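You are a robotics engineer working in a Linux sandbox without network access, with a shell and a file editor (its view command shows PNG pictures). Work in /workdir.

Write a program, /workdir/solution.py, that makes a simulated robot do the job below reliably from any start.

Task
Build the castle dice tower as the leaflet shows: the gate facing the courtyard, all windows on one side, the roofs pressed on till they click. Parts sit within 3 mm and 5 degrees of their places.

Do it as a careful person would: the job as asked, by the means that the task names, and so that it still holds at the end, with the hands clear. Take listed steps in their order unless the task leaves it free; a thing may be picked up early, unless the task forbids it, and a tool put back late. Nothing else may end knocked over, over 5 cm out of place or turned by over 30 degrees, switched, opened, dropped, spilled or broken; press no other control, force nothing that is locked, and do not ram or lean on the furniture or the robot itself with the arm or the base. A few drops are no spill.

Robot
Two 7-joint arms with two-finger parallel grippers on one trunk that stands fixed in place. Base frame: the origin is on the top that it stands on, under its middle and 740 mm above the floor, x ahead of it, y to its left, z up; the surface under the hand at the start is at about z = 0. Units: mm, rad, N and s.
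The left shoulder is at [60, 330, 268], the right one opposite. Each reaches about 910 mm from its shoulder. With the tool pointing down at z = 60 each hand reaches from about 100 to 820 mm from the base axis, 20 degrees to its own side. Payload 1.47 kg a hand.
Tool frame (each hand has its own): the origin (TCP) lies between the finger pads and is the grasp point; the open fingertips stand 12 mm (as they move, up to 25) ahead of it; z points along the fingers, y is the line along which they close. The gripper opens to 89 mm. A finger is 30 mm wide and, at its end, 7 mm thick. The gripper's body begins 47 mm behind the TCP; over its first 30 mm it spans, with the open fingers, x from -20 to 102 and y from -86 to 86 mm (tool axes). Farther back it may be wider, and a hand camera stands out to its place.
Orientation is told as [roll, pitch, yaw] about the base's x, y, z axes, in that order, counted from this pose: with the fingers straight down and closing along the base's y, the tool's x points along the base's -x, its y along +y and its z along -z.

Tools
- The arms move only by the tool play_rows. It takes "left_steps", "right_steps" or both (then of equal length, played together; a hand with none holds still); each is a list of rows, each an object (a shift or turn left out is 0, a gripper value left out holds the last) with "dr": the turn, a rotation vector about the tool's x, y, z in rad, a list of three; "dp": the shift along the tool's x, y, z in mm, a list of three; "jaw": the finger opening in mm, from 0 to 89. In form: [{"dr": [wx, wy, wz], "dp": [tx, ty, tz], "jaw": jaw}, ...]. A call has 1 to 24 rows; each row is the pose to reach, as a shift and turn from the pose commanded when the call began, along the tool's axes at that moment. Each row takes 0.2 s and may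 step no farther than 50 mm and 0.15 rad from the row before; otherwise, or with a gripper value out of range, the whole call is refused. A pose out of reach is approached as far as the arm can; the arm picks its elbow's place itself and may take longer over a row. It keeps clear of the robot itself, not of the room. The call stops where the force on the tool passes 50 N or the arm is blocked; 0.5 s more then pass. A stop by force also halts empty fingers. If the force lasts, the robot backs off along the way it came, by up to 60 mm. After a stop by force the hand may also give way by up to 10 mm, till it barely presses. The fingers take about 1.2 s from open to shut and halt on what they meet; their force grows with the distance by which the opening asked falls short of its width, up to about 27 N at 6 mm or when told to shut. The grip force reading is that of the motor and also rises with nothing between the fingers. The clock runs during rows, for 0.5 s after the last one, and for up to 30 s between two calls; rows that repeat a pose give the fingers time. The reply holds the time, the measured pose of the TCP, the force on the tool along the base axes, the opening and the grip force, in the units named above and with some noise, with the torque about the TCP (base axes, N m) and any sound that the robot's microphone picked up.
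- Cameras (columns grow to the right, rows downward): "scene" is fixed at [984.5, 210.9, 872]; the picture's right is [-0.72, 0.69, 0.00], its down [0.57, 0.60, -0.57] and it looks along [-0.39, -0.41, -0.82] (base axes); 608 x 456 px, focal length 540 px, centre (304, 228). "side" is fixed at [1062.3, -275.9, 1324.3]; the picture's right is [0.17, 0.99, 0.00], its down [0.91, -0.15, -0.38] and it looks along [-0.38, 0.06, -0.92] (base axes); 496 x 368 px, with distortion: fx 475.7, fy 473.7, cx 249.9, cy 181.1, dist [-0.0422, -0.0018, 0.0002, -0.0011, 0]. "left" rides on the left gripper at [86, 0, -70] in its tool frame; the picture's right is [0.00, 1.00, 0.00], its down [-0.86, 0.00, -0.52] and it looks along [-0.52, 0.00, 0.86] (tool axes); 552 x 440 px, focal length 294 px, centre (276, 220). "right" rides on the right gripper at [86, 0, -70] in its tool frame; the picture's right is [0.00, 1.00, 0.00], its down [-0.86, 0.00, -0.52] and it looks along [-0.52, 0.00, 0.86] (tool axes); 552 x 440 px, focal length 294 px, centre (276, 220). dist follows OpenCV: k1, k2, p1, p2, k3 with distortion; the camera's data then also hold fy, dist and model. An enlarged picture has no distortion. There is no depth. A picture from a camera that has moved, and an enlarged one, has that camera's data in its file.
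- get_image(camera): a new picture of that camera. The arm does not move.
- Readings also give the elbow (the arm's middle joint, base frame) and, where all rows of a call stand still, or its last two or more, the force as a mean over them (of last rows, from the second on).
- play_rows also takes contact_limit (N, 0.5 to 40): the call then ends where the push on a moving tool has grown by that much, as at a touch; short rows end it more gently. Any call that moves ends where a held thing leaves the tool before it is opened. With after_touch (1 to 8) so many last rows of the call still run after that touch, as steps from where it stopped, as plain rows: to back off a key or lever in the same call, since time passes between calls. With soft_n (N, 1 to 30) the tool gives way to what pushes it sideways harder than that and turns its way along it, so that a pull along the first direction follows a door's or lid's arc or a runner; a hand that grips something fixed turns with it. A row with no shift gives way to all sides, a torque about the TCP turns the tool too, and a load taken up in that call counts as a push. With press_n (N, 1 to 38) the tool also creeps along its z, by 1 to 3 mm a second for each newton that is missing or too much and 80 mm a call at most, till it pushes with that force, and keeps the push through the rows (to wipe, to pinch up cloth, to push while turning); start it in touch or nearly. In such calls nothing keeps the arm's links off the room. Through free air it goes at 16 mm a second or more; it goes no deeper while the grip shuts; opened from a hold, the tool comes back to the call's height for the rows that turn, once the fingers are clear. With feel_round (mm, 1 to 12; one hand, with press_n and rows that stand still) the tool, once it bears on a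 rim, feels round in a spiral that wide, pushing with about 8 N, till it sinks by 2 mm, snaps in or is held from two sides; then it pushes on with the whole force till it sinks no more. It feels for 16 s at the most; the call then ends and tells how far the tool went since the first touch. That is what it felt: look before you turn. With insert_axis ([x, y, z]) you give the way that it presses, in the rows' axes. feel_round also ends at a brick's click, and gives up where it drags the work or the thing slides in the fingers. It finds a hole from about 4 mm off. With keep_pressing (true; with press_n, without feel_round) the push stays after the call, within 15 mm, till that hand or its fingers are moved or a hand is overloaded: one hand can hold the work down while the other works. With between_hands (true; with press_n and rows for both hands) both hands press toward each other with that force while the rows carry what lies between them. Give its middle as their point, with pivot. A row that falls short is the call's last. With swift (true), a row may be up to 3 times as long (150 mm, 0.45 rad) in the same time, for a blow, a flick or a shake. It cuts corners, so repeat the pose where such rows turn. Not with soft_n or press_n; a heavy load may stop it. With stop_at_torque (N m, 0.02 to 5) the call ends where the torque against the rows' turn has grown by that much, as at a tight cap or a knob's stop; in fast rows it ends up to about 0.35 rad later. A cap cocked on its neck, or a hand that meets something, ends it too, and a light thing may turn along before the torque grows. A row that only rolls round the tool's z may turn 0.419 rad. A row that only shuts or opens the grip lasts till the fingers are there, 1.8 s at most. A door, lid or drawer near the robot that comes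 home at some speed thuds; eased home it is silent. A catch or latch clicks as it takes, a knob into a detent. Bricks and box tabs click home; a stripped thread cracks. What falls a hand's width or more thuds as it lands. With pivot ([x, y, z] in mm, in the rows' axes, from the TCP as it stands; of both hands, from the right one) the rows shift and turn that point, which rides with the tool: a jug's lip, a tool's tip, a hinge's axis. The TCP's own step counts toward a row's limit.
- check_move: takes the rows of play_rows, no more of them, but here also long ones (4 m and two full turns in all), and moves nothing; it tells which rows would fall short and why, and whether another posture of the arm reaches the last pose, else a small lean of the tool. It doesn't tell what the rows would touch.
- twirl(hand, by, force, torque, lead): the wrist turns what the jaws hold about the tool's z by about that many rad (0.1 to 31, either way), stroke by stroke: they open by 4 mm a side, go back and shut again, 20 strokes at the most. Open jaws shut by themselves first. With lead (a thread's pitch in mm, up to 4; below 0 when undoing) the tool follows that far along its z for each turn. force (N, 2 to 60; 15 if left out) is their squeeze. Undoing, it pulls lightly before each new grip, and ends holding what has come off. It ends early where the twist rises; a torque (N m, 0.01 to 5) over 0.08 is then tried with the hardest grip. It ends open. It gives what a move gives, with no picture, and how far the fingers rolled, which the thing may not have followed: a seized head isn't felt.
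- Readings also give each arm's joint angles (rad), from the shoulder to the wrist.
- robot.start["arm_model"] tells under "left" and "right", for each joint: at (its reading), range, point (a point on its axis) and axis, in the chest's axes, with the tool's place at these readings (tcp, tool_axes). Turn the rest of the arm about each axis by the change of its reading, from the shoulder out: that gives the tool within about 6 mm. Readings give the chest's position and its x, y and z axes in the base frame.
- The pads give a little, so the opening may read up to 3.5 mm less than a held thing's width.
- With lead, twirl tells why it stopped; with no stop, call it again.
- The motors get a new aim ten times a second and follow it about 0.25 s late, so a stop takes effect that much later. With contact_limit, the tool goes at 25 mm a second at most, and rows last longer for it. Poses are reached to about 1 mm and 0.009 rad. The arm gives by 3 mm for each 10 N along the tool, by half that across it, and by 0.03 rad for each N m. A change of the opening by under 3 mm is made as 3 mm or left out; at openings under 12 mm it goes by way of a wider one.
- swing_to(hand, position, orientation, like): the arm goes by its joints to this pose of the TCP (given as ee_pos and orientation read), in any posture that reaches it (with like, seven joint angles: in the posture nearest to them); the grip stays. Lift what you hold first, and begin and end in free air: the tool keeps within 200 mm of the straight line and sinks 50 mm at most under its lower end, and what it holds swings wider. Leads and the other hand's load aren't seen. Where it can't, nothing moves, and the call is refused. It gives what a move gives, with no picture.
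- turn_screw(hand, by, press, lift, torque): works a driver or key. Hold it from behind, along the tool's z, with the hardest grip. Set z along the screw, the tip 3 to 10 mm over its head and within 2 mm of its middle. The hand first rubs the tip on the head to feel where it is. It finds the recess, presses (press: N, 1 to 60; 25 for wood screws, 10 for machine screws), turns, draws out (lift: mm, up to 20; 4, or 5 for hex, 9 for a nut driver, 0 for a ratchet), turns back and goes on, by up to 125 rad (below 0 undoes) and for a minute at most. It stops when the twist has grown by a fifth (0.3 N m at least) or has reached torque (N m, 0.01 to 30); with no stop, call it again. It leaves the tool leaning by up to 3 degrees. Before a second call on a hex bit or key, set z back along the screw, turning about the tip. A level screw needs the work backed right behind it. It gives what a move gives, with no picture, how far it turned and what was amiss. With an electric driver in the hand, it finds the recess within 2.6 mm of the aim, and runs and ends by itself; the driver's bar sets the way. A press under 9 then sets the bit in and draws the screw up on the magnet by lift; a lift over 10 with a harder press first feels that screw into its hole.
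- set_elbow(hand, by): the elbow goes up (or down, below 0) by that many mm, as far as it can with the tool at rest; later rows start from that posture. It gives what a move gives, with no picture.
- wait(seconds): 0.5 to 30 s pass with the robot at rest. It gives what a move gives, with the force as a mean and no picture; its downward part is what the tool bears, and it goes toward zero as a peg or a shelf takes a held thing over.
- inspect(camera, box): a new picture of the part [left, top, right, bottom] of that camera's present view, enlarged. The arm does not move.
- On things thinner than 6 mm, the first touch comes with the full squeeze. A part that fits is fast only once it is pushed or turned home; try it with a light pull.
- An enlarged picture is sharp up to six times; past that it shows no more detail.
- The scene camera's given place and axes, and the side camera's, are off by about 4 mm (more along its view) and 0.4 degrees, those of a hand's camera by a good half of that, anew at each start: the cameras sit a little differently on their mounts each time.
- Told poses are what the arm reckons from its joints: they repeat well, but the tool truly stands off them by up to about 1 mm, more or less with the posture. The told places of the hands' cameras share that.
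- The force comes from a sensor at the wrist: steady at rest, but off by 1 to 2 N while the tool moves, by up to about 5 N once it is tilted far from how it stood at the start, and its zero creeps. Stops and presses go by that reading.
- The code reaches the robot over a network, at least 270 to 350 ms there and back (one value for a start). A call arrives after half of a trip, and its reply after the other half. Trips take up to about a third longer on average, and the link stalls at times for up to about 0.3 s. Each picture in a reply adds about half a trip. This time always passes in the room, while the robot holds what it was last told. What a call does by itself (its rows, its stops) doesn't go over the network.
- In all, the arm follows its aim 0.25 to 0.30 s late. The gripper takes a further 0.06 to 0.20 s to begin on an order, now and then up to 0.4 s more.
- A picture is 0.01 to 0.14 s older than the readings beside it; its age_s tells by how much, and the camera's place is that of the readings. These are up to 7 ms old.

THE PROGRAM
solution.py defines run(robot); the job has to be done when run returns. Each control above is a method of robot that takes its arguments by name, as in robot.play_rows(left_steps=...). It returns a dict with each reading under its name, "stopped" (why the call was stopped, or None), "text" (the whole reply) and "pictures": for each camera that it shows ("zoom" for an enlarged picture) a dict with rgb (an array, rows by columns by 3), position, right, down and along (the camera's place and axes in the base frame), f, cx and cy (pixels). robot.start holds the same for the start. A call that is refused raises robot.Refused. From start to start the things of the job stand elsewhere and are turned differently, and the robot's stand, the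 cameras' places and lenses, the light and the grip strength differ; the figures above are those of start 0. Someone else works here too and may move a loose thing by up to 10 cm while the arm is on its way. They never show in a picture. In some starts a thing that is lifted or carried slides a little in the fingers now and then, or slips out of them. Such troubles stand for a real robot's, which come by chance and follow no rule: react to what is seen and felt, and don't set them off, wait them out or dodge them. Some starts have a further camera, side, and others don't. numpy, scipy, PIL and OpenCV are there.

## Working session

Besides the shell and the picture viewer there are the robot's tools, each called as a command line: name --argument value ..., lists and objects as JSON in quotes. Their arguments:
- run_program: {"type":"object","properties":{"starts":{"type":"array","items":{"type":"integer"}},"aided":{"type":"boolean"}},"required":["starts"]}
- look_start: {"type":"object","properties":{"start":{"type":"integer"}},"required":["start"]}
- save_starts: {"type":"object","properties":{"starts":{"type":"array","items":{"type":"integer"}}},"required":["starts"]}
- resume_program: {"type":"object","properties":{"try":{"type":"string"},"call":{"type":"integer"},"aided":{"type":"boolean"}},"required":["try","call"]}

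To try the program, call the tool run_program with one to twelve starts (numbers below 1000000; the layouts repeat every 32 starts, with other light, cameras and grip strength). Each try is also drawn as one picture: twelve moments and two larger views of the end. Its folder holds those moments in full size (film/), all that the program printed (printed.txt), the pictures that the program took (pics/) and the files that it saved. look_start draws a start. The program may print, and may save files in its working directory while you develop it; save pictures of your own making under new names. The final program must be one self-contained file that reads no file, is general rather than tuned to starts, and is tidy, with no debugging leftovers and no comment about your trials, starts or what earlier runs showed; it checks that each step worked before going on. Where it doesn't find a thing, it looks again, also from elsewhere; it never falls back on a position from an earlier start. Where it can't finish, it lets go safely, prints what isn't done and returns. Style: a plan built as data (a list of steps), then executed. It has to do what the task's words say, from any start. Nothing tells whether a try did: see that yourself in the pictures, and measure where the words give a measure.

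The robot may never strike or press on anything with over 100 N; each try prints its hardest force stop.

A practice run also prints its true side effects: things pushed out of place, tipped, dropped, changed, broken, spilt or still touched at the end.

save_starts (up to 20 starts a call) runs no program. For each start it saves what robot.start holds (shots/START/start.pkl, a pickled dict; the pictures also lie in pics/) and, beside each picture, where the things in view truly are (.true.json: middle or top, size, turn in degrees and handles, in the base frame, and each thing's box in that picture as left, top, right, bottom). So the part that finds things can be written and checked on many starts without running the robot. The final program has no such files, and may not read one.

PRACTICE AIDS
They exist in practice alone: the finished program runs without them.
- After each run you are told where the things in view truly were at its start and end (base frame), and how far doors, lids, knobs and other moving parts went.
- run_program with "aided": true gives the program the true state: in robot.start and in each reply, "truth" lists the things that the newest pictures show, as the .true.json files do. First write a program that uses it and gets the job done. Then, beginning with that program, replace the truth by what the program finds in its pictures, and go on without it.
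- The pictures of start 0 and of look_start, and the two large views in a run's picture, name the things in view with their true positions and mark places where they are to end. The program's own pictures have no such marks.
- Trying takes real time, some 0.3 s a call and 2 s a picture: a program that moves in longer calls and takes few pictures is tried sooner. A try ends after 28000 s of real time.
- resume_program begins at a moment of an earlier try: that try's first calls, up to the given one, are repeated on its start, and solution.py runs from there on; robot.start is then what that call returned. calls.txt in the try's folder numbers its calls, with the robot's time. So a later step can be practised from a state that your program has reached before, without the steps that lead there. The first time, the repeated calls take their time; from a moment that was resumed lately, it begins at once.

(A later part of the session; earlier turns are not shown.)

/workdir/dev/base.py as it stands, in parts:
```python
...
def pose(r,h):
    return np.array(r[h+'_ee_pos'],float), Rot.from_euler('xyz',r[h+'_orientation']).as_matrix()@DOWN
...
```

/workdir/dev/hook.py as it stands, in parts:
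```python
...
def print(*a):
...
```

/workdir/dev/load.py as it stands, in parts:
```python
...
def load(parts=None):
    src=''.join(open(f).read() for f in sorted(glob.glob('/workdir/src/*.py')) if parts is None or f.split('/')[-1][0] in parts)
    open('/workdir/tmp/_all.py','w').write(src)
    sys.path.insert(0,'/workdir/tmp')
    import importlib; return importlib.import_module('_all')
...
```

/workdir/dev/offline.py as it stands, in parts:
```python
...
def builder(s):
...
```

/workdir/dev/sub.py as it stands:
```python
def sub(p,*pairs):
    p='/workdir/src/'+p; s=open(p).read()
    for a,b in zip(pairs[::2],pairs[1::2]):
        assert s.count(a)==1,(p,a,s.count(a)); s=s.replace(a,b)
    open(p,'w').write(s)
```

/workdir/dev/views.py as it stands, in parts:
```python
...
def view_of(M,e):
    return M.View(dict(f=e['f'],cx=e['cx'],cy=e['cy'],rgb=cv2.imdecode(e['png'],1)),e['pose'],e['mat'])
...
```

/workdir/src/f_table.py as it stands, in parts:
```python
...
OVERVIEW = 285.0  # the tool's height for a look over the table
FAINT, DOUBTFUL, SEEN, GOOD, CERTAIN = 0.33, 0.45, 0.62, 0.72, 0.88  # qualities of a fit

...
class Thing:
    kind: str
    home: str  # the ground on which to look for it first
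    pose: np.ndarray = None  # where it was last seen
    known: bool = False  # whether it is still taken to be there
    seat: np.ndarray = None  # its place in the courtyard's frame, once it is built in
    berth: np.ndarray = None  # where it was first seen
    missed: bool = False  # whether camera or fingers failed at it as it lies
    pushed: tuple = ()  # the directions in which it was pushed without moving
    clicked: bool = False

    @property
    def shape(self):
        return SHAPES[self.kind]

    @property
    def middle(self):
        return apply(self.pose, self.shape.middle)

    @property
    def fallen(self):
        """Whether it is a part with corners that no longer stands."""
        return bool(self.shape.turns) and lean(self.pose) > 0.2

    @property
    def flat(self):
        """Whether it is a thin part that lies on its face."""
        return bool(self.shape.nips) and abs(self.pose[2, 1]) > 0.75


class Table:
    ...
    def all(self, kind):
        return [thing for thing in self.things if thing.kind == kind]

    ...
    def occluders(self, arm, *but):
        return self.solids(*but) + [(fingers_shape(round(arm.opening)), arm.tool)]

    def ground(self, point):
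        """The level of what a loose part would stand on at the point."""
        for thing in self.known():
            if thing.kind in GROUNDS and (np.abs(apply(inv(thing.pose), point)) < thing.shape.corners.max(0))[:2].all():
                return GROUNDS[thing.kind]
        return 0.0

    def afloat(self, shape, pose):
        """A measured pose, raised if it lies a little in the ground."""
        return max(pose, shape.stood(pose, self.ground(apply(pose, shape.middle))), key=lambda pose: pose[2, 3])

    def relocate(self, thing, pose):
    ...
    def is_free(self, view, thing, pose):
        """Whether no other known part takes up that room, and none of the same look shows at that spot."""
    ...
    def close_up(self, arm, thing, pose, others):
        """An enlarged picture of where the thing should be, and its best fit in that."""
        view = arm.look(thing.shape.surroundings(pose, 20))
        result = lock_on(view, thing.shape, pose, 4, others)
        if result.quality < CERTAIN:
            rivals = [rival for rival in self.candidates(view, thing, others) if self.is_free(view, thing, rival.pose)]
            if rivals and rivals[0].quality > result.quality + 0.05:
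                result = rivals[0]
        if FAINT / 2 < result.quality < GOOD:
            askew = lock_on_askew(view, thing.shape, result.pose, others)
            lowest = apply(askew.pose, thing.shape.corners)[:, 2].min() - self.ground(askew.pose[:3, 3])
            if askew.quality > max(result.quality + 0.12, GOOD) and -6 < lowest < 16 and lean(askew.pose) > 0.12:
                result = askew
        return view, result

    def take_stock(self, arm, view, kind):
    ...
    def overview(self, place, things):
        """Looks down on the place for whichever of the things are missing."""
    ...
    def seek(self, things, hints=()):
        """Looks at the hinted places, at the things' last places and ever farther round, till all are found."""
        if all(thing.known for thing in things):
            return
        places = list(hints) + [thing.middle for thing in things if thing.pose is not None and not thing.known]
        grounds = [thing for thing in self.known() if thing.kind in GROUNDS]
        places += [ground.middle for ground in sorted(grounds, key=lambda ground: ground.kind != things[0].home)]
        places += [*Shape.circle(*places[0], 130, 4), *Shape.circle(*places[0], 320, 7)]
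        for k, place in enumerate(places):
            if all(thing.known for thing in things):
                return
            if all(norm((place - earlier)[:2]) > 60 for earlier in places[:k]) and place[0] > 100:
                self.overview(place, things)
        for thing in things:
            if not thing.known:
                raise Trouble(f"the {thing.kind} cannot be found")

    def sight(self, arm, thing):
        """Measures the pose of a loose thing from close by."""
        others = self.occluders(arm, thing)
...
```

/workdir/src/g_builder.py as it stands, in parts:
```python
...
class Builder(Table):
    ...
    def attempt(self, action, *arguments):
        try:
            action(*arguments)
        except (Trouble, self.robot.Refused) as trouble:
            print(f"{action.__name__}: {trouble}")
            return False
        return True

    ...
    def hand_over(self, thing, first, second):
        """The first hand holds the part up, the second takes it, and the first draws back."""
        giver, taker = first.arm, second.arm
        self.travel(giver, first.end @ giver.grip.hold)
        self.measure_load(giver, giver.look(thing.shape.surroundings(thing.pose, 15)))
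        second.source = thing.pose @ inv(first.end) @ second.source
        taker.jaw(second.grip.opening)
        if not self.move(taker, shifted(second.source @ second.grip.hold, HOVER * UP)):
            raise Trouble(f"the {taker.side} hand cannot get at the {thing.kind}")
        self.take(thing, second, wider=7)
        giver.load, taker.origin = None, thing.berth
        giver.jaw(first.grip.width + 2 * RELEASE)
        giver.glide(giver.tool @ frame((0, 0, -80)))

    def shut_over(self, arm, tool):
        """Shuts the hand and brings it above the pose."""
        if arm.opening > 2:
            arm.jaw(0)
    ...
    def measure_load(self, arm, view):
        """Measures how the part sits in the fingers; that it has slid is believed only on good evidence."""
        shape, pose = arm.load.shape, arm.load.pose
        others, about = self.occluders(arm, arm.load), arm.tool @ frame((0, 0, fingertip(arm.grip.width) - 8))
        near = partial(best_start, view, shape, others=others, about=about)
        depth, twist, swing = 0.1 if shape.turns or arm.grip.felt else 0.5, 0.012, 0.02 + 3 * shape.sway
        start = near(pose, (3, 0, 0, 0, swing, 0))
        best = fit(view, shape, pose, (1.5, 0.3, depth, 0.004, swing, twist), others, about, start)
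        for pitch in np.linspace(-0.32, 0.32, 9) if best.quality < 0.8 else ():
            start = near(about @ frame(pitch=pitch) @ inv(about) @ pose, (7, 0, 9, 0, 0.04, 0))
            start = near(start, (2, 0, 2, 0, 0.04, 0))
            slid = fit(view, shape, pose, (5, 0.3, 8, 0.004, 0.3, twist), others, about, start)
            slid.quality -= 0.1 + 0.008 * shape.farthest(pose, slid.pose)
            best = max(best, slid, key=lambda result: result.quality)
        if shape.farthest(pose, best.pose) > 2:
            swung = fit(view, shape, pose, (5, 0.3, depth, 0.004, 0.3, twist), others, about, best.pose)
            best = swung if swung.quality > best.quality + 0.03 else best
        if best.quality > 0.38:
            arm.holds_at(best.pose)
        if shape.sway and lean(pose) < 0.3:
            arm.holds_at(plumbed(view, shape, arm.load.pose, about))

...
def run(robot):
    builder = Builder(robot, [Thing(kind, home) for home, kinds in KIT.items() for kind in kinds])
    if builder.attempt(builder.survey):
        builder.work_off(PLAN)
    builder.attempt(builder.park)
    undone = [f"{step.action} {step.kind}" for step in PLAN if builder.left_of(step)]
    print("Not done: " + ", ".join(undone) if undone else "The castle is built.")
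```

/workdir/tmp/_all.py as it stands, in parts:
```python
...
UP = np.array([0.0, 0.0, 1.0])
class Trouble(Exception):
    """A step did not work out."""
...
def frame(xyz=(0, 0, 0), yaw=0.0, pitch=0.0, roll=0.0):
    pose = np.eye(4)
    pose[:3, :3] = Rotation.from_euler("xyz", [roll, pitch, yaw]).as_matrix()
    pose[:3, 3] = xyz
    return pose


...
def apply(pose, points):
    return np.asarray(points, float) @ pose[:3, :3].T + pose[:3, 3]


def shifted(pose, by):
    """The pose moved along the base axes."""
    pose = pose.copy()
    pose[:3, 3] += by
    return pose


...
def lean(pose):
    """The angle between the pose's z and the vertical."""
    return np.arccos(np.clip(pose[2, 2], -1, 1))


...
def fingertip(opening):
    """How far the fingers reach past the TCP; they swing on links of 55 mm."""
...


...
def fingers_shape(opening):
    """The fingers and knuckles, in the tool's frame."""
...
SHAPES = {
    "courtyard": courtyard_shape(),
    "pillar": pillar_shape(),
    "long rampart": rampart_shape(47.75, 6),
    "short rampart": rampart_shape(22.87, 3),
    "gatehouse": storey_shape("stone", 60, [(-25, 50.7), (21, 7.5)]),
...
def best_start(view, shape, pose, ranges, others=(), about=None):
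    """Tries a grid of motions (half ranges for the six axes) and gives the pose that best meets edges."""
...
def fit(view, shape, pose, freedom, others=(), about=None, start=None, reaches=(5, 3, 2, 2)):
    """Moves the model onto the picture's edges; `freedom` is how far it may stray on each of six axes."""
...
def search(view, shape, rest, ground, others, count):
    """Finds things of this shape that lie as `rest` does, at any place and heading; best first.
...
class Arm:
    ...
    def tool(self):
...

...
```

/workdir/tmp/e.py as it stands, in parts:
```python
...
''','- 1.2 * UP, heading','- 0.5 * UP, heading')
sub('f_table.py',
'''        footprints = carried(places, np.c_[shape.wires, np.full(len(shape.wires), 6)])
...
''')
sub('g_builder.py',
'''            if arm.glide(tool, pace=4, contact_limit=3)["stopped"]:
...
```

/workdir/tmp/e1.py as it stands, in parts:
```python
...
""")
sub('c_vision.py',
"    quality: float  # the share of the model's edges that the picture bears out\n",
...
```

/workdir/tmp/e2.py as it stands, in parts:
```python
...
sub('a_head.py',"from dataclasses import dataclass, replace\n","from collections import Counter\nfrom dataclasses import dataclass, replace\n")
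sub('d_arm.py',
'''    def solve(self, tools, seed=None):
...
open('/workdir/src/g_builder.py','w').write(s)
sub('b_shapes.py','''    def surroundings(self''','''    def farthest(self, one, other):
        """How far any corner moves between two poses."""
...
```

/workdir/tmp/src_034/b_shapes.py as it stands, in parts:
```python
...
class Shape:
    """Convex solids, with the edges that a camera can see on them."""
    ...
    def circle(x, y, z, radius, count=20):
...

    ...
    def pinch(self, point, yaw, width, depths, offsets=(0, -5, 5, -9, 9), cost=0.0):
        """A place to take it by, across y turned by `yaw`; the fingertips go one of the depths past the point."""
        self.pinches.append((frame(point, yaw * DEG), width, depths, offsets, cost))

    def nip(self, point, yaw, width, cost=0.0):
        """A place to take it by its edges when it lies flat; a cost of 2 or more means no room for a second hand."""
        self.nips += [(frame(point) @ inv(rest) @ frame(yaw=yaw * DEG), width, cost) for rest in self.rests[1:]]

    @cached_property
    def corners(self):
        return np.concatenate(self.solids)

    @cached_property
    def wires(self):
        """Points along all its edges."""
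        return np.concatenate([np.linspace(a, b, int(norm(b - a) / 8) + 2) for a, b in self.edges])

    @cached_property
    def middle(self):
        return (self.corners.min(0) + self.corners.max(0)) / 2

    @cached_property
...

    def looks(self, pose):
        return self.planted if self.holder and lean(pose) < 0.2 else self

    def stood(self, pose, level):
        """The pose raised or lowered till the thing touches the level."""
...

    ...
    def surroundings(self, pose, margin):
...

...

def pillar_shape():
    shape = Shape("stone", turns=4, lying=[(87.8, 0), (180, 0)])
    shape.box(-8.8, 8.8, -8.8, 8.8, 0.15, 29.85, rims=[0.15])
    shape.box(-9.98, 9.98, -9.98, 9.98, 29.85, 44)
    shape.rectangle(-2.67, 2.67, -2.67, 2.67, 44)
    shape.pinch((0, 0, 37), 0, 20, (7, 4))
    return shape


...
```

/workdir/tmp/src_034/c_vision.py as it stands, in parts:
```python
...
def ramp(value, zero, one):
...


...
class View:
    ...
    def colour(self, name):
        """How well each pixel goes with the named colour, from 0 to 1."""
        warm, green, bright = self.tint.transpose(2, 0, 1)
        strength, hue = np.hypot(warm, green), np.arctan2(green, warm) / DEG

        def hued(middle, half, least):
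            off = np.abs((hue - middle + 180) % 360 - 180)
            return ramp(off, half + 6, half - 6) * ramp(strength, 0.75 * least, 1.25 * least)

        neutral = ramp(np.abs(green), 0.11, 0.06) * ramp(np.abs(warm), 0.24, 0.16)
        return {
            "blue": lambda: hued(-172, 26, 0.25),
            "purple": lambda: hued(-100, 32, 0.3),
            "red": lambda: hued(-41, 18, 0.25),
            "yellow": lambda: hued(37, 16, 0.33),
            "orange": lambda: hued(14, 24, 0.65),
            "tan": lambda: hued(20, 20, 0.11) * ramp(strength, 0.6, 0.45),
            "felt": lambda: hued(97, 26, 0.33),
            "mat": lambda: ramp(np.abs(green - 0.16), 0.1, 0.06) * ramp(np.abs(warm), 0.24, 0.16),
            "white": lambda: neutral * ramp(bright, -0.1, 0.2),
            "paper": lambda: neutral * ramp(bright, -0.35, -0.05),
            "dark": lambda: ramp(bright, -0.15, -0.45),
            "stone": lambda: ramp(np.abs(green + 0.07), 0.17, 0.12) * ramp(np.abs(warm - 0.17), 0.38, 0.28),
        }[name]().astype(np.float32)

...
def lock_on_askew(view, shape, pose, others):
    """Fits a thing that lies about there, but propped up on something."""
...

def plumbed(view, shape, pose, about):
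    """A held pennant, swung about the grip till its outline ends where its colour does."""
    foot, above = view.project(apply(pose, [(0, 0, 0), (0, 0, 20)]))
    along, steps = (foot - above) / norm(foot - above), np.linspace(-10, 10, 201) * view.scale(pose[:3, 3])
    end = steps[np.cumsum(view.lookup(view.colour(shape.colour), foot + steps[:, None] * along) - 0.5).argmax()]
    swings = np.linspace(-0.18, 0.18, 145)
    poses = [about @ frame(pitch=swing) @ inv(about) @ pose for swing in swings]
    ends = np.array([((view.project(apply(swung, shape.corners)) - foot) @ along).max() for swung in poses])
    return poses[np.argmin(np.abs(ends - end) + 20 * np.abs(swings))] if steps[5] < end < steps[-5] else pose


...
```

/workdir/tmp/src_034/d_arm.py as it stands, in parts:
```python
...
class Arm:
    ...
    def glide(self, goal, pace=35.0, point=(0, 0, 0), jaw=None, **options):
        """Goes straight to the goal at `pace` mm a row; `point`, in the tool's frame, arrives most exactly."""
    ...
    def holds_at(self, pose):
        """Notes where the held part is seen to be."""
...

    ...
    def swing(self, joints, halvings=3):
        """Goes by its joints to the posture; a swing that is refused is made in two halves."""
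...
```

View /workdir/tmp/a.png

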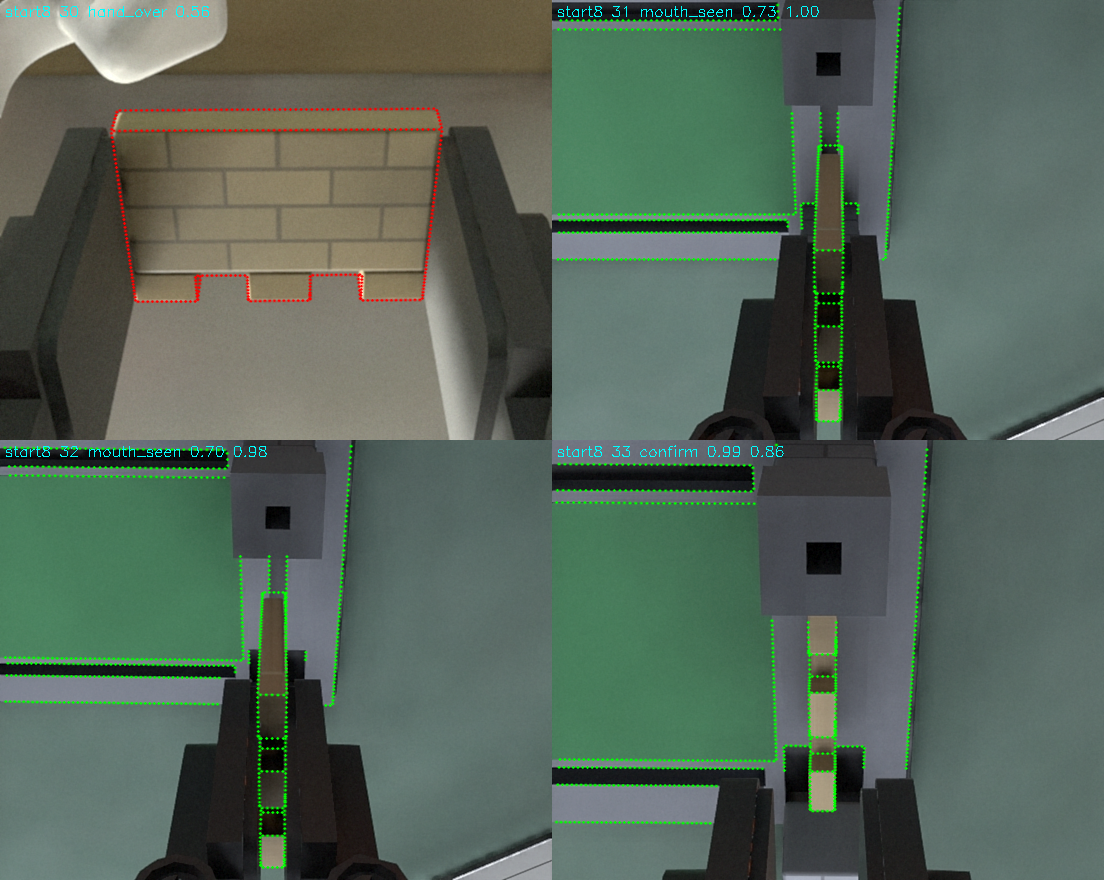

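```bash
cd /workdir && cat > tmp/p3.py <<'E'
import sys,glob,time,re; sys.path.insert(0,'/workdir/dev')
from load import *; from views import *
M=load('abc'); np.set_printoptions(precision=2,suppress=True,linewidth=200)
inv=np.linalg.inv
cases=[]
for run in sorted(glob.glob('/workdir/runs/03[4-9]_*')):
    lines=open(run+'/dev.txt').read().split('\n'); L=None
    for n,l in enumerate(lines):
        m=re.match(r'== (\w+ rampart) (HAND)? \w+ .* w4.5 ',l)
        if not m: continue
        if not m[2] and not run.endswith(('155','161','174')): continue
        look=hold=res=None; att=0
        for l2 in lines[n+1:n+150]:
            if l2.startswith('==') or 'slipped' in l2: break
            k=re.search(r'look (\d+) mouth_seen',l2)
            if k and look is None: look=int(k[1])
            k=re.search(r'in tool \[(.*)\]',l2)
            if k: hold=np.array(k[1].split(),float)
            k=re.search(r'attempt (\d) True d\[(.*?)\]',l2)
            if k: res=np.array(k[2].split(),float); att=int(k[1]); break
        if res is None: continue
        L=L or pickle.load(open(run+'/log.pkl','rb'))
        cases.append((run[14:],m[1],bool(m[2]),L[look],hold[2]+res[2]+6.7,att))
pickle.dump(cases,open('/workdir/tmp/hcases.pkl','wb'))
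for run,kind,handed,e,true,att in cases:
    v=view_of(M,e); sh=M.SHAPES[kind]; pose=[p for k,p,_,l in e['things'] if l][0]; tool=e['tool']
    oth=[(M.SHAPES[kk],p) for kk,p,_,l in e['things'] if not l]+[(M.fingers_shape(round(e['opening'])),tool)]
    about=tool@M.frame((0,0,M.fingertip(4.5)-8))
    out=[]
    ray=M.apply(pose,sh.middle)-v.eye; ray/=ray@tool[:3,2]
    for d in np.arange(-6,6.1,1.5):
        p=M.shifted(pose,ray*d)
        s=M.best_start(v,sh,p,(5,0,0,0,.02,0),oth,about)
        r=M.fit(v,sh,p,(3,.3,.1,.004,.01,.012),oth,about,s)
        out.append(r.quality)
    z0=(inv(tool)@pose)[2,3]
    print(run,kind[:4],'H' if handed else '-',att,f'true {true-z0:5.1f}',np.array(out),np.arange(-6,6.1,1.5)[np.argmax(out)])
E
OMP_NUM_THREADS=1 python tmp/p3.py
```

```text
034_start155 shor - 0 true   0.9 [0.45 0.36 0.45 0.62 0.8  0.75 0.56 0.54 0.54] 0.0
034_start155 long - 0 true   0.4 [0.51 0.52 0.56 0.69 0.78 0.72 0.62 0.57 0.44] 0.0
034_start155 long - 0 true   0.7 [0.44 0.54 0.61 0.59 0.75 0.75 0.6  0.48 0.44] 0.0
034_start161 shor - 0 true   0.9 [0.59 0.71 0.75 0.79 0.79 0.79 0.74 0.7  0.64] 1.5
034_start161 long - 0 true   0.3 [0.43 0.49 0.63 0.72 0.77 0.67 0.55 0.48 0.54] 0.0
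034_start161 long - 0 true   0.8 [0.47 0.46 0.57 0.66 0.8  0.76 0.61 0.57 0.48] 0.0
034_start174 shor - 0 true   1.1 [0.5  0.62 0.69 0.76 0.77 0.83 0.72 0.7  0.58] 1.5
034_start174 long - 0 true   0.5 [0.45 0.56 0.63 0.66 0.77 0.74 0.67 0.54 0.51] 0.0
034_start174 long - 0 true   0.7 [0.51 0.56 0.66 0.74 0.86 0.83 0.71 0.57 0.48] 0.0
035_start150 long H 0 true   1.6 [0.43 0.55 0.55 0.67 0.79 0.82 0.71 0.6  0.44] 1.5
039_start10 shor H 1 true   3.4 [0.41 0.48 0.49 0.47 0.65 0.74 0.74 0.53 0.5 ] 1.5
039_start10 long H 0 true   1.1 [0.46 0.43 0.5  0.59 0.7  0.71 0.6  0.39 0.43] 1.5
039_start10 long H 1 true   2.3 [0.43 0.42 0.51 0.61 0.69 0.75 0.69 0.57 0.41] 1.5
039_start150 shor H 1 true   2.4 [0.55 0.54 0.5  0.63 0.74 0.74 0.79 0.63 0.6 ] 3.0
039_start150 long H 0 true   1.0 [0.49 0.55 0.55 0.62 0.76 0.82 0.68 0.56 0.5 ] 1.5
039_start155 shor - 0 true   0.6 [0.39 0.51 0.48 0.51 0.77 0.68 0.53 0.49 0.55] 0.0
039_start155 long - 0 true   0.3 [0.54 0.54 0.58 0.68 0.81 0.7  0.55 0.48 0.45] 0.0
039_start155 long H 0 true  -0.1 [0.46 0.38 0.57 0.68 0.75 0.61 0.55 0.45 0.39] 0.0
039_start161 shor H 0 true   1.1 [0.46 0.46 0.6  0.74 0.72 0.79 0.73 0.78 0.67] 1.5
039_start161 long - 0 true   1.1 [0.44 0.41 0.5  0.59 0.7  0.76 0.64 0.56 0.54] 1.5
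039_start161 long - 0 true  -0.1 [0.44 0.43 0.6  0.74 0.75 0.67 0.57 0.55 0.54] 0.0
039_start174 shor - 0 true   0.3 [0.53 0.54 0.51 0.73 0.71 0.67 0.54 0.53 0.59] -1.5
039_start174 long H 0 true   0.3 [0.63 0.67 0.74 0.85 0.81 0.85 0.76 0.7  0.46] 1.5
039_start174 long H 0 true   2.0 [0.5  0.52 0.53 0.56 0.72 0.83 0.79 0.67 0.56] 1.5
039_start2 shor H 0 true   0.5 [0.59 0.64 0.73 0.76 0.69 0.69 0.69 0.7  0.67] -1.5
039_start2 long H 1 true   0.3 [0.5  0.48 0.69 0.69 0.76 0.66 0.58 0.54 0.49] 0.0
039_start2 long H 0 true   0.1 [0.37 0.37 0.51 0.69 0.77 0.73 0.63 0.54 0.51] 0.0
039_start8 shor H 1 true   3.0 [0.5  0.42 0.42 0.52 0.72 0.74 0.74 0.73 0.65] 3.0
```

```bash
cd /workdir && cat dev/sub.py && cat > tmp/e40.py <<'E'
import sys; sys.path.insert(0,'/workdir/dev')
from sub import sub
sub('b_shapes.py','''def pillar_shape():
    shape = Shape("stone",''','''def pillar_shape():
    shape = Shape("grey",''')
sub('b_shapes.py','''    def looks(self, pose):''','''    @cached_property
    def props(self):
        """Ways in which it may lie with one side up on something."""
        return [frame(pitch=pitch, roll=roll) @ self.rests[1] for pitch, roll, _ in self.circle(0, 0, 0, 0.45, 4)]

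    def looks(self, pose):''')
sub('c_vision.py','''            "dark": lambda''','''            "grey": lambda: neutral * ramp(warm, 0.17, 0.11),
            "dark": lambda''')
sub('c_vision.py','''def plumbed(view''','''def ranged(view, shape, pose, others, about):
    """A held part, moved along the line of sight to where its size in the picture puts it."""
    ray = apply(pose, shape.middle) - view.eye
    fits = []
    for way in np.linspace(-7.5, 7.5, 13):
        moved = shifted(pose, way * ray / norm(ray))
        start = best_start(view, shape, moved, (5, 0, 0, 0, 0.02, 0), others, about)
        fits.append(fit(view, shape, moved, (3, 0.3, 0.1, 0.004, 0.01, 0.012), others, about, start))
    best = fits[np.convolve([result.quality for result in fits], (1, 2, 3, 2, 1), "same").argmax()]
    return best.pose if best.quality > 0.5 else pose


def plumbed(view''')
sub('f_table.py','''    clicked: bool = False
''','''    searches: int = 0  # how often it was sought in vain
    clicked: bool = False
''')
sub('f_table.py','''    def afloat(self, shape, pose):
        """A measured pose, raised if it lies a little in the ground."""
        return max(pose, shape.stood(pose, self.ground(apply(pose, shape.middle))), key=lambda pose: pose[2, 3])
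''','''    def gap(self, shape, pose):
        """How far a part's lowest corner is above the ground."""
        lowest = min(apply(pose, shape.corners), key=lambda corner: corner[2])
        return lowest[2] - min(self.ground(lowest), self.ground(apply(pose, shape.middle)))

    def afloat(self, shape, pose):
        """A measured pose, raised if it lies a little in the ground."""
        return shifted(pose, max(0, -self.gap(shape, pose)) * UP)
''')
sub('f_table.py','''            askew = lock_on_askew(view, thing.shape, result.pose, others)
            lowest = apply(askew.pose, thing.shape.corners)[:, 2].min() - self.ground(askew.pose[:3, 3])
            if askew.quality > max(result.quality + 0.12, GOOD) and -6 < lowest < 16 and lean(askew.pose) > 0.12:
                result = askew
        return view, result
''','''            result = self.propped(view, thing, result, others) or result
        return view, result

    def propped(self, view, thing, plain, others):
        """The fit of a part that leans on something, if that is clearly better than the plain one."""
        shape = thing.shape
        guesses = [plain] + [guess for rest in shape.props for guess in search(view, shape, rest, self.ground, others, 2)]
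        result = lock_on_askew(view, shape, max(guesses, key=lambda guess: guess.quality).pose, others)
        gap, ray = self.gap(shape, result.pose), apply(result.pose, shape.middle) - view.eye
        if gap < 4:
            result.pose = shifted(result.pose, -gap * ray / ray[2])
        clear = result.quality > max(plain.quality + 0.12, min(plain.quality + 0.3, GOOD))
        possible = -8 < gap < 16 and lean(result.pose) > 0.12 and self.is_free(view, thing, result.pose)
        return result if clear and possible else None
''')
sub('f_table.py','''        for k, place in enumerate(places):
            if all(thing.known for thing in things):
                return
            if all(norm((place - earlier)[:2]) > 60 for earlier in places[:k]) and place[0] > 100:
                self.overview(place, things)
        for thing in things:
            if not thing.known:
                raise Trouble(f"the {thing.kind} cannot be found")
''','''        for k, place in enumerate(places):
            rounds = min((thing.searches for thing in things if not thing.known), default=len(ROUNDS))
            fresh = all(norm((place - earlier)[:2]) > 60 for earlier in places[:k])
            if rounds < len(ROUNDS) and fresh and place[0] > 100:
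                self.overview(place + ROUNDS[rounds], things)
        missing = [thing for thing in things if not thing.known]
        for thing in missing:
            thing.searches += 1
        if missing:
            raise Trouble(f"the {missing[0].kind} cannot be found")
''')
sub('f_table.py','''FAINT, DOUBTFUL,''','''ROUNDS = [(0, 0, 0), (-45, 40, 0), (30, -55, 0)]  # how far aside each round of a search looks
FAINT, DOUBTFUL,''')
sub('g_builder.py','''        giver.glide(giver.tool @ frame((0, 0, -80)))
''','''        giver.glide(giver.tool @ frame((0, 0, -80)))
        if thing.shape.turns:
            view = taker.look(thing.shape.surroundings(thing.pose, 15))
            taker.holds_at(ranged(view, thing.shape, thing.pose, self.occluders(taker, thing), taker.pads))
''')
sub('g_builder.py','''        others, about = self.occluders(arm, arm.load), arm.tool @ frame((0, 0, fingertip(arm.grip.width) - 8))
''','''        others, about = self.occluders(arm, arm.load), arm.pads
''')
sub('d_arm.py','''    @property
    def joints(self):''','''    @property
    def pads(self):
        """The frame between the pads, about which a held part may swing."""
        return self.tool @ frame((0, 0, fingertip(self.grip.width) - 8))

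    @property
    def joints(self):''')
E
python tmp/e40.py && dev/mk.sh && cat > tmp/p4.py <<'E'
import sys; sys.path.insert(0,'/workdir/dev')
from load import *; from views import *
M=load('abc'); inv=np.linalg.inv
for run,kind,handed,e,true,att in pickle.load(open('/workdir/tmp/hcases.pkl','rb')):
    v=view_of(M,e); sh=M.SHAPES[kind]; pose=[p for k,p,_,l in e['things'] if l][0]; tool=e['tool']
    oth=[(M.SHAPES[kk],p) for kk,p,_,l in e['things'] if not l]+[(M.fingers_shape(round(e['opening'])),tool)]
    p=M.ranged(v,sh,pose,oth,tool@M.frame((0,0,M.fingertip(4.5)-8)))
    print(run,kind[:4],'H' if handed else '-',f'before {true-(inv(tool)@pose)[2,3]:5.1f} after {true-(inv(tool)@p)[2,3]:5.1f}')
E
OMP_NUM_THREADS=1 python tmp/p4.py; awk 'length>120{print FILENAME": "FNR}' src/*.py
```

```text
def sub(p,*pairs):
    p='/workdir/src/'+p; s=open(p).read()
    for a,b in zip(pairs[::2],pairs[1::2]):
        assert s.count(a)==1,(p,a,s.count(a)); s=s.replace(a,b)
    open(p,'w').write(s)
034_start155 shor - before   0.9 after   0.1
034_start155 long - before   0.4 after   0.4
034_start155 long - before   0.7 after  -0.1
034_start161 shor - before   0.9 after   1.0
034_start161 long - before   0.3 after   0.3
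034_start161 long - before   0.8 after   0.7
034_start174 shor - before   1.1 after   0.2
034_start174 long - before   0.5 after   0.4
034_start174 long - before   0.7 after  -0.2
035_start150 long H before   1.6 after   0.7
039_start10 shor H before   3.4 after   1.5
039_start10 long H before   1.1 after   0.2
039_start10 long H before   2.3 after   0.4
039_start150 shor H before   2.4 after   0.6
039_start150 long H before   1.0 after   0.0
039_start155 shor - before   0.6 after  -0.2
039_start155 long - before   0.3 after   0.3
039_start155 long H before  -0.1 after  -0.1
039_start161 shor H before   1.1 after  -0.7
039_start161 long - before   1.1 after   0.1
039_start161 long - before  -0.1 after  -0.1
039_start174 shor - before   0.3 after   0.3
039_start174 long H before   0.3 after  -0.7
039_start174 long H before   2.0 after   0.2
039_start2 shor H before   0.5 after   1.8
039_start2 long H before   0.3 after   1.1
039_start2 long H before   0.1 after  -0.8
039_start8 shor H before   3.0 after   1.1
src/f_table.py: 232
```

```bash
cd /workdir && cat > tmp/e41.py <<'E'
import sys; sys.path.insert(0,'/workdir/dev')
from sub import sub
sub('f_table.py','''        guesses = [plain] + [guess for rest in shape.props for guess in search(view, shape, rest, self.ground, others, 2)]
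        result = lock_on_askew(view, shape, max(guesses, key=lambda guess: guess.quality).pose, others)
''','''        guesses = [guess for rest in shape.props for guess in search(view, shape, rest, self.ground, others, 2)]
        result = lock_on_askew(view, shape, max([plain, *guesses], key=lambda guess: guess.quality).pose, others)
''')
sub('g_builder.py','''    if builder.attempt(builder.survey):
''','''    if any(builder.attempt(builder.survey) for _ in ROUNDS):
''')
E
python tmp/e41.py; echo 'PLAN[:] = [PLAN[0], PLAN[1], PLAN[-1]]' > tmp/xp.py; cat dev/resume.py; python dev/resume.py 039_start36 62 tmp/xp.py
```

```text
"""resume.py RUN n [extra.py]: builds solution.py that starts from the snapshot at call n"""
import sys,pickle,subprocess
snap=pickle.load(open(f'/workdir/runs/{sys.argv[1]}/snaps.pkl','rb'))[int(sys.argv[2])]
open('/workdir/tmp/resume_extra.py','w').write(f'\n_RESUME = _pickle.loads({pickle.dumps(snap)!r})\n'+(open(sys.argv[3]).read() if len(sys.argv)>3 else ''))
subprocess.run(['/workdir/dev/mk.sh','tmp/resume_extra.py'])
```

resume_program --try "039_start36" --call 62

```text
start 36: the program ran to its end; ended at 726 s after 165 calls; force stops 0; side effects: none; picture: runs/040_start36/film.png
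truly, at the start (base frame, mm): castle courtyard middle [587.0, -203.0, 7.0], turned -86.0 degrees; grey gatehouse middle [485.0, -433.0, 34.0], turned 90.0 degrees; beige storey middle [606.0, -552.0, 28.0], turned 90.0 degrees; purple storey middle [605.0, -432.0, 28.0], turned 90.0 degrees; battlement crown middle [486.0, -553.0, 24.0], turned 90.0 degrees; long rampart middle [650.0, 50.0, 21.0], turned 90.0 degrees; long rampart middle [595.0, 50.0, 21.0], turned 90.0 degrees; short rampart middle [650.0, 170.0, 21.0], turned 180.0 degrees; corner pillar middle [465.0, 0.0, 26.0], turned 90.0 degrees; red pennant middle [465.0, 125.0, 30.0], turned 90.0 degrees; corner pillar middle [465.0, 55.0, 26.0], turned 90.0 degrees; yellow pennant middle [465.0, 190.0, 30.0], turned 90.0 degrees; blue turret roof middle [533.0, 5.0, 17.0], turned 90.0 degrees; blue turret roof middle [529.0, 68.0, 11.0], turned -70.0 degrees; blue turret roof middle [604.0, 137.0, 11.0], turned 90.0 degrees; blue turret roof middle [533.0, 170.0, 17.0], turned 90.0 degrees
truly, at the end (base frame, mm): castle courtyard middle [586.0, -203.0, 7.0], turned -86.0 degrees; grey gatehouse middle [485.0, -433.0, 34.0], turned 90.0 degrees; beige storey middle [606.0, -552.0, 28.0], turned 90.0 degrees; purple storey middle [605.0, -432.0, 28.0], turned 90.0 degrees; battlement crown middle [486.0, -553.0, 24.0], turned 90.0 degrees; long rampart middle [650.0, 50.0, 21.0], turned 90.0 degrees; long rampart middle [595.0, 50.0, 21.0], turned 90.0 degrees; short rampart middle [592.0, -284.0, 25.0], turned 95.0 degrees; corner pillar middle [628.0, -282.0, 30.0], turned 5.0 degrees; red pennant middle [465.0, 125.0, 30.0], turned 90.0 degrees; corner pillar middle [557.0, -287.0, 30.0],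 turned 4.0 degrees; yellow pennant middle [465.0, 190.0, 30.0], turned 90.0 degrees; blue turret roof middle [533.0, 5.0, 17.0], turned 90.0 degrees; blue turret roof middle [527.0, 67.0, 11.0], turned -94.0 degrees; blue turret roof middle [605.0, 137.0, 11.0], turned 65.0 degrees; blue turret roof middle [533.0, 170.0, 17.0], turned 90.0 degrees
fetch: the pillar slipped out of the fingers
fetch: no grip suited the pillar where it lay
fetch: the pillar does not sit right
The castle is built.
peak MB 245 cpu 302
```

```bash
cd /workdir && grep -v "^         rel\|is_gone" runs/040_start36/dev.txt | sed -n '18,150p' | cut -c1-190
```

```text
    #75 t230 r swing move<travel n1  p[ 614.1 -279.2  285.3] F[0.1 0.1 0.3] o88.3  
    #77 look 2 overview
      search pillar 6s 0.49@533,-247L 0.44@619,-290 0.44@557,-286 0.45@621,-294L 0.38@556,-285 0.47@560,-284L
    #78 look 3 take_stock
      take_stock pillar q0.25 d[0.44 0.07 0.54] r[ 0.26  0.12 -0.15]
      search pillar 2s 0.34@552,-269 0.32@557,-287 0.28@526,-269 0.31@521,-271L 0.30@554,-266L 0.24@545,-270
      propped pillar q0.48 d[ 0.12  0.08 -2.6 ] r[ 1.02 -0.94 -3.89]
    #79 look 4 take_stock
      take_stock pillar q0.32 d[-0.27 -0.32 -0.23] r[0.06 0.21 3.34]
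      search pillar 3s 0.36@574,-292 0.32@557,-287 0.33@597,-293L 0.28@526,-269 0.32@554,-258L 0.30@539,-248L
      propped pillar q0.41 d[2.06 2.76 0.04] r[ 0.19  0.21 22.93]
    #80 look 5 take_stock
      take_stock pillar q0.27 d[-1.21 -2.56 -0.42] r[-3.38  0.01  0.11]
      search pillar 3s 0.34@594,-292 0.40@623,-263L 0.29@621,-262 0.24@577,-291 0.32@603,-291L 0.27@578,-294L
      propped pillar q0.65 d[-4.26  0.99  0.56] r[-1.36 -8.4   6.01]
    #81 t266 r swing move<park n1  p[ 329.4 -500.2  330. ] F[0.1 0.  0.1] o88.3  
    #82 t270 l swing move<travel n1  p[606.5  72.6 285.9] F[-0.1 -0.2 -0.2] o88.8  
    #84 look 6 overview
      candidates pillar q0.12 d[-3.97  1.59 -0.  ] r[-0.    0.   -0.09]
      search pillar 8s 0.59@589,-104L 0.54@348,10L 0.36@462,126 0.36@462,193 0.36@454,108 0.45@536,167L
    #85 look 7 take_stock
      take_stock pillar q0.34 d[ 0.34 -0.25 -0.41] r[-0.45  0.37  0.14]
      search pillar 3s 0.34@589,-104L 0.33@632,-100L 0.26@625,-97 0.24@626,-107 0.24@602,-110 0.22@621,-98
      propped pillar q0.44 d[-15.36   4.83   4.31] r[ -1.81  11.8  -20.22]
    #86 look 8 take_stock
      take_stock pillar q0.54 d[ 0.09 -0.38  0.29] r[ 4.37  0.25 -0.1 ]
      search pillar 2s 0.59@349,37L 0.54@349,45L 0.54@351,54L 0.53@348,10L 0.43@351,27 0.41@347,46
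      propped pillar q0.72 d[ 2.64  2.08 -0.34] r[-1.25  2.84 13.04]
      seen pillar [351.99  10.66  12.54] h179.3 l90.7
   snapshot 86
== pillar NO WAY w0 from [351.99  10.66  12.54] h179.3 l90.7 (48s)
fetch: no grip suited the pillar where it lay
    #87 t322 l swing move<park n1  p[330.4 499.3 330.1] F[-0.2  0.  -0.3] o88.8  
    #88 t325 r swing move<travel n1  p[ 643.8 -212.8  284.6] F[ 0.   0.  -0.5] o88.3  
    #90 look 9 check
      follow courtyard q0.98 d[0.06 0.05 0.07] r[-0.  0. -0.]
    #91 t330 r swing move<travel n1  p[390.5  76.1 284.7] F[-0.2  0.2 -0.5] o88.3  
    #93 look 10 overview
      candidates pillar q0.00 d[ 0. -0. -0.] r[-0. -0.  0.]
      search pillar 5s 0.42@341,-76 0.45@348,-18L 0.39@345,-68 0.44@355,36L 0.36@346,-63 0.39@350,-48L
    #94 look 11 take_stock
      take_stock pillar q0.37 d[-4.35  0.35 -0.31] r[ 0.04  0.04 -8.7 ]
      search pillar 2s 0.31@344,-68 0.28@346,-47 0.28@344,-63 0.27@346,-104 0.33@341,-75L 0.22@344,-74
      propped pillar q0.45 d[-6.54  0.63 -2.03] r[ 2.46  9.99 -0.05]
    #95 look 12 take_stock
      take_stock pillar q0.20 d[-0.12  3.45 -1.16] r[-0.53 -0.02  0.03]
      search pillar 2s 0.33@344,-69 0.29@344,-62 0.27@346,-42 0.25@347,-34 0.21@344,8 0.20@350,-59
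      propped pillar q0.44 d[ 3.06 -2.87  2.6 ] r[ -0.05  -0.97 -27.08]
    #96 look 13 take_stock
      take_stock pillar q0.32 d[-0.46 -0.75 -0.36] r[-0.06  0.49  1.87]
      search pillar 2s 0.31@344,-68 0.29@346,-47 0.28@346,-45 0.35@339,-77L 0.23@346,-91 0.23@344,-74
      propped pillar q0.44 d[ 2.31 -2.54 -4.44] r[  7.48 -19.9  -15.37]
    #97 t358 r swing move<park n1  p[ 330.8 -499.2  330. ] F[ 0.1  0.2 -0.5] o88.3  
    #98 t361 l swing move<travel n1  p[606.5  71.9 286. ] F[ 0.  -0.1 -0.3] o88.8  
    #100 look 14 overview
      candidates pillar q0.12 d[-4.09 -0.08  0.  ] r[-0.   -0.   -0.24]
      search pillar 8s 0.60@589,-104L 0.47@610,129 0.49@653,106L 0.44@653,198L 0.36@605,132 0.34@648,168
    #101 look 15 take_stock
      take_stock pillar q0.33 d[ 0.   -0.1  -0.31] r[-0.34  0.32  0.11]
      search pillar 3s 0.32@631,-101L 0.32@586,-109L 0.27@625,-97 0.26@625,-105 0.25@601,-110 0.27@589,-111L
      propped pillar q0.32 d[-8.04  2.96 -0.49] r[ 3.81 11.21 -0.42]
    #102 look 16 take_stock
      take_stock pillar q0.24 d[-2.91  2.73  0.26] r[ 0.07  0.21 11.08]
      search pillar 4s 0.33@610,151L 0.25@645,148 0.25@606,131 0.25@598,99L 0.28@644,152L 0.23@649,164L
      propped pillar q0.24 d[-0.6   4.76  0.52] r[ 8.11 -0.92  3.39]
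    #103 look 17 take_stock
      take_stock pillar q0.35 d[-0.71 -0.79  0.14] r[-1.05 -0.01  0.01]
      search pillar 3s 0.33@638,77 0.35@653,105L 0.34@653,71L 0.33@653,146L 0.37@704,76L 0.30@644,78L
      propped pillar q0.38 d[0.99 2.36 0.01] r[  0.03  -0.14 -12.26]
    #104 t403 l swing move<park n1  p[331.2 499.9 330.4] F[ 0.3 -0.1 -0.4] o88.8  
    #105 t406 r swing move<travel n1  p[ 642.2 -190.9  285.1] F[-0.1  0.2 -0.4] o88.3  
    #107 look 18 overview
      search pillar 7s 0.47@533,-245L 0.41@526,-257 0.41@590,-155 0.40@524,-256 0.39@612,-281 0.43@534,-247L
    #108 look 19 take_stock
      take_stock pillar q0.26 d[ 1.23 -0.15  2.04] r[ 0.15 -0.01  0.19]
      search pillar 3s 0.52@529,-252L 0.29@525,-255 0.28@578,-273 0.27@524,-255 0.26@538,-247L 0.25@494,-276L
      propped pillar q0.59 d[ 0.5  -3.47  0.64] r[-8.56 -0.74  6.46]
    #109 look 20 take_stock
      take_stock pillar q0.26 d[-1.51  0.38  0.05] r[ 0.13  0.02 -1.26]
      search pillar 3s 0.52@529,-252L 0.35@505,-268 0.28@524,-255 0.26@525,-255 0.29@545,-244L 0.27@560,-243L
      propped pillar q0.50 d[ 1.95 -3.73  3.19] r[-9.79 -7.8   6.42]
    #110 look 21 take_stock
      take_stock pillar q0.27 d[-0.53  0.29 -0.28] r[0.59 0.04 0.26]
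      search pillar 3s 0.40@600,-164L 0.37@577,-165L 0.27@590,-155 0.22@600,-159 0.21@596,-112 0.25@612,-153L
      propped pillar q0.50 d[-5.81 -0.01 -0.05] r[-0.01 -0.48  0.06]
    #111 t443 r swing move<travel n1  p[ 597.  -512.   285.9] F[-0.4  0.1  0.1] o88.3  
    #113 look 22 overview
      search pillar 5s 0.54@557,-288 0.57@466,-537L 0.56@493,-540L 0.46@474,-534 0.46@488,-529 0.49@528,-238L
    #114 look 23 take_stock
      take_stock pillar q0.24 d[0.6  0.14 0.46] r[-0.14 -0.13 -7.28]
      search pillar 4s 0.34@529,-239L 0.31@498,-270L 0.36@560,-295L 0.26@558,-288 0.30@553,-253L 0.23@557,-276
      propped pillar q0.83 d[-12.74  11.52   3.92] r[17.57 16.43  8.98]
      seen pillar [ 535.4  -248.1    22.53] h10.5 l105.5
   snapshot 114
== pillar RELAY right c4.1 tilt 11>10 w20 from [ 535.4  -248.1    22.53] h10.5 l105.5 to [463.26  28.92  12.83] h-90.0 l87.8 (52s)
    #115 t484 r play_ jaw<approach n1  p[ 597.4 -509.4  285.2] F[-0.1  0.4 -0.2] o32.4  
    #116 t486 r swing move<travel n1  p[ 501.9 -268.3   88.1] F[-0.7  0.2 -0.5] o32.4  
    #118 look 24 sight
      sight pillar q0.76 d[-0.98 -0.19 -1.51] r[ 0.42  0.2  -0.23]
      search pillar 3s 0.41@488,-277L 0.39@536,-248L 0.37@545,-243L 0.34@494,-274L 0.36@515,-261L 0.24@525,-255
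      seen pillar [ 536.2  -247.15   23.85] h11.5 l105.8
    #119 t493 r play_ take<fetch n3  p[ 503.4 -267.6   73.6] F[-0.4  0.2 -0.5] o32.4  
    #120 t496 r play_ take<fetch n12 {'contact_limit': 5} p[ 502.5 -267.7   34.8] F[-0.3  0.3 -0.3] o32.4  
    #121 t498 r play_ jaw<take n1  p[ 502.6 -267.6   35. ] F[-0.4  0.4 -0.2] o19.9  
    #122 t499 r play_ fetch<attempt n4  p[ 502.1 -267.3   90.6] F[-0.3  0.1 -0.6] o19.9  
    #123 t501 r swing move<travel n1  p[463.8  -4.7  90.4] F[-0.4  0.1 -0.3] o19.9  
    #125 look 25 set_down
      measure_load pillar q0.43 d[ 0.44 -0.22  0.51] r[-0.52 -0.6  -0.24]
      wide q0.49 d[4.78 0.07 3.23] r[ 0.41 -2.24 -0.3 ]
      holds d[4.78 0.07 3.23] r[ 0.41 -2.24 -0.3 ] in tool [34.56  0.05 22.19]
    #126 t507 r play_ aim<set_down n10 {'contact_limit': 4.0} p[463.7  -2.7  55. ] F[-0.1  0.4 -0.4] o19.9  
    #127 t512 r play_ set_down<fetch n24 {'contact_limit': 2} p[462.3  -2.5  36.6] F[ 0.2  0.5 -0.2] o19.9  stopped in row 22 (right hand): the force on the tool changed by as much as was as
    #128 t514 r play_ jaw<release n1  p[462.2  -2.6  36.6] F[ 0.   0.5 -0.4] o28.1  
    #129 t516 r play_ release<set_down n4  p[462.7  -2.5  92.7] F[ 0.   0.3 -0.6] o28.1  
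   snapshot 129
== pillar  right c2.4 tilt 65>22 w20 from [463.26  28.92  12.83] h-90.0 l87.8 to [ 557.12 -287.21    7.68] h-85.6 l0.1 (0s)
    #130 t519 r swing move<travel n1  p[463.3 -20.7 114.6] F[-0.1 -0.5 -1.2] o28.1  
    #131 t520 r play_ move<travel n3  p[463.1 -20.8  84.8] F[-0.1 -0.1 -1.1] o28.1  
    #133 look 26 sight
      sight pillar q0.89 d[ 0.79 -0.82 -3.5 ] r[-0.14  0.15  0.06]
      seen pillar [462.44  32.39  11.9 ] h-88.3 l88.0
    #134 t524 r play_ take<fetch n3  p[462.4 -17.4  69.2] F[-0.1 -0.3 -1.1] o31.9  
    #135 t527 r play_ take<fetch n13 {'contact_limit': 5} p[462.2 -17.   28.9] F[ 0.1 -0.2 -1.1] o31.9  
    #136 t529 r play_ jaw<take n1  p[462.1 -17.1  28.9] F[ 0.1 -0.2 -1.1] o19.9  
    #137 t531 r play_ fetch<attempt n4  p[462.5 -16.8  83.4] F[ 0.  -0.4 -1.5] o19.9  
    #138 t534 r swing move<travel n1  p[ 556.1 -272.1  142.7] F[ 0.   0.4 -0.5] o19.9  
    #139 t536 r play_ move<travel n3  p[ 554.2 -272.7  112.6] F[-0.2  0.5 -0.5] o19.9  
    #141 look 27 mouth_seen
      measure_load pillar q0.51 d[-0.56 -0.21 -0.26] r[-0.03  0.31 -0.22]
      wide q0.55 d[-3.76 -0.18  0.91] r[ 0.05 11.01 -0.17]
      holds d[-3.04 -0.18  0.59] r[-0.04 11.05  0.05] in tool [ 7.19 -0.15 50.44]
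      follow courtyard q0.96 d[ 0.26 -0.19  0.  ] r[-0.   -0.    0.01]
    #142 t542 r play_ dip_in<build_in n10 {'contact_limit': 4.0} p[ 555.4 -265.8   78.2] F[ 0.   0.2 -0.5] o19.9  
```

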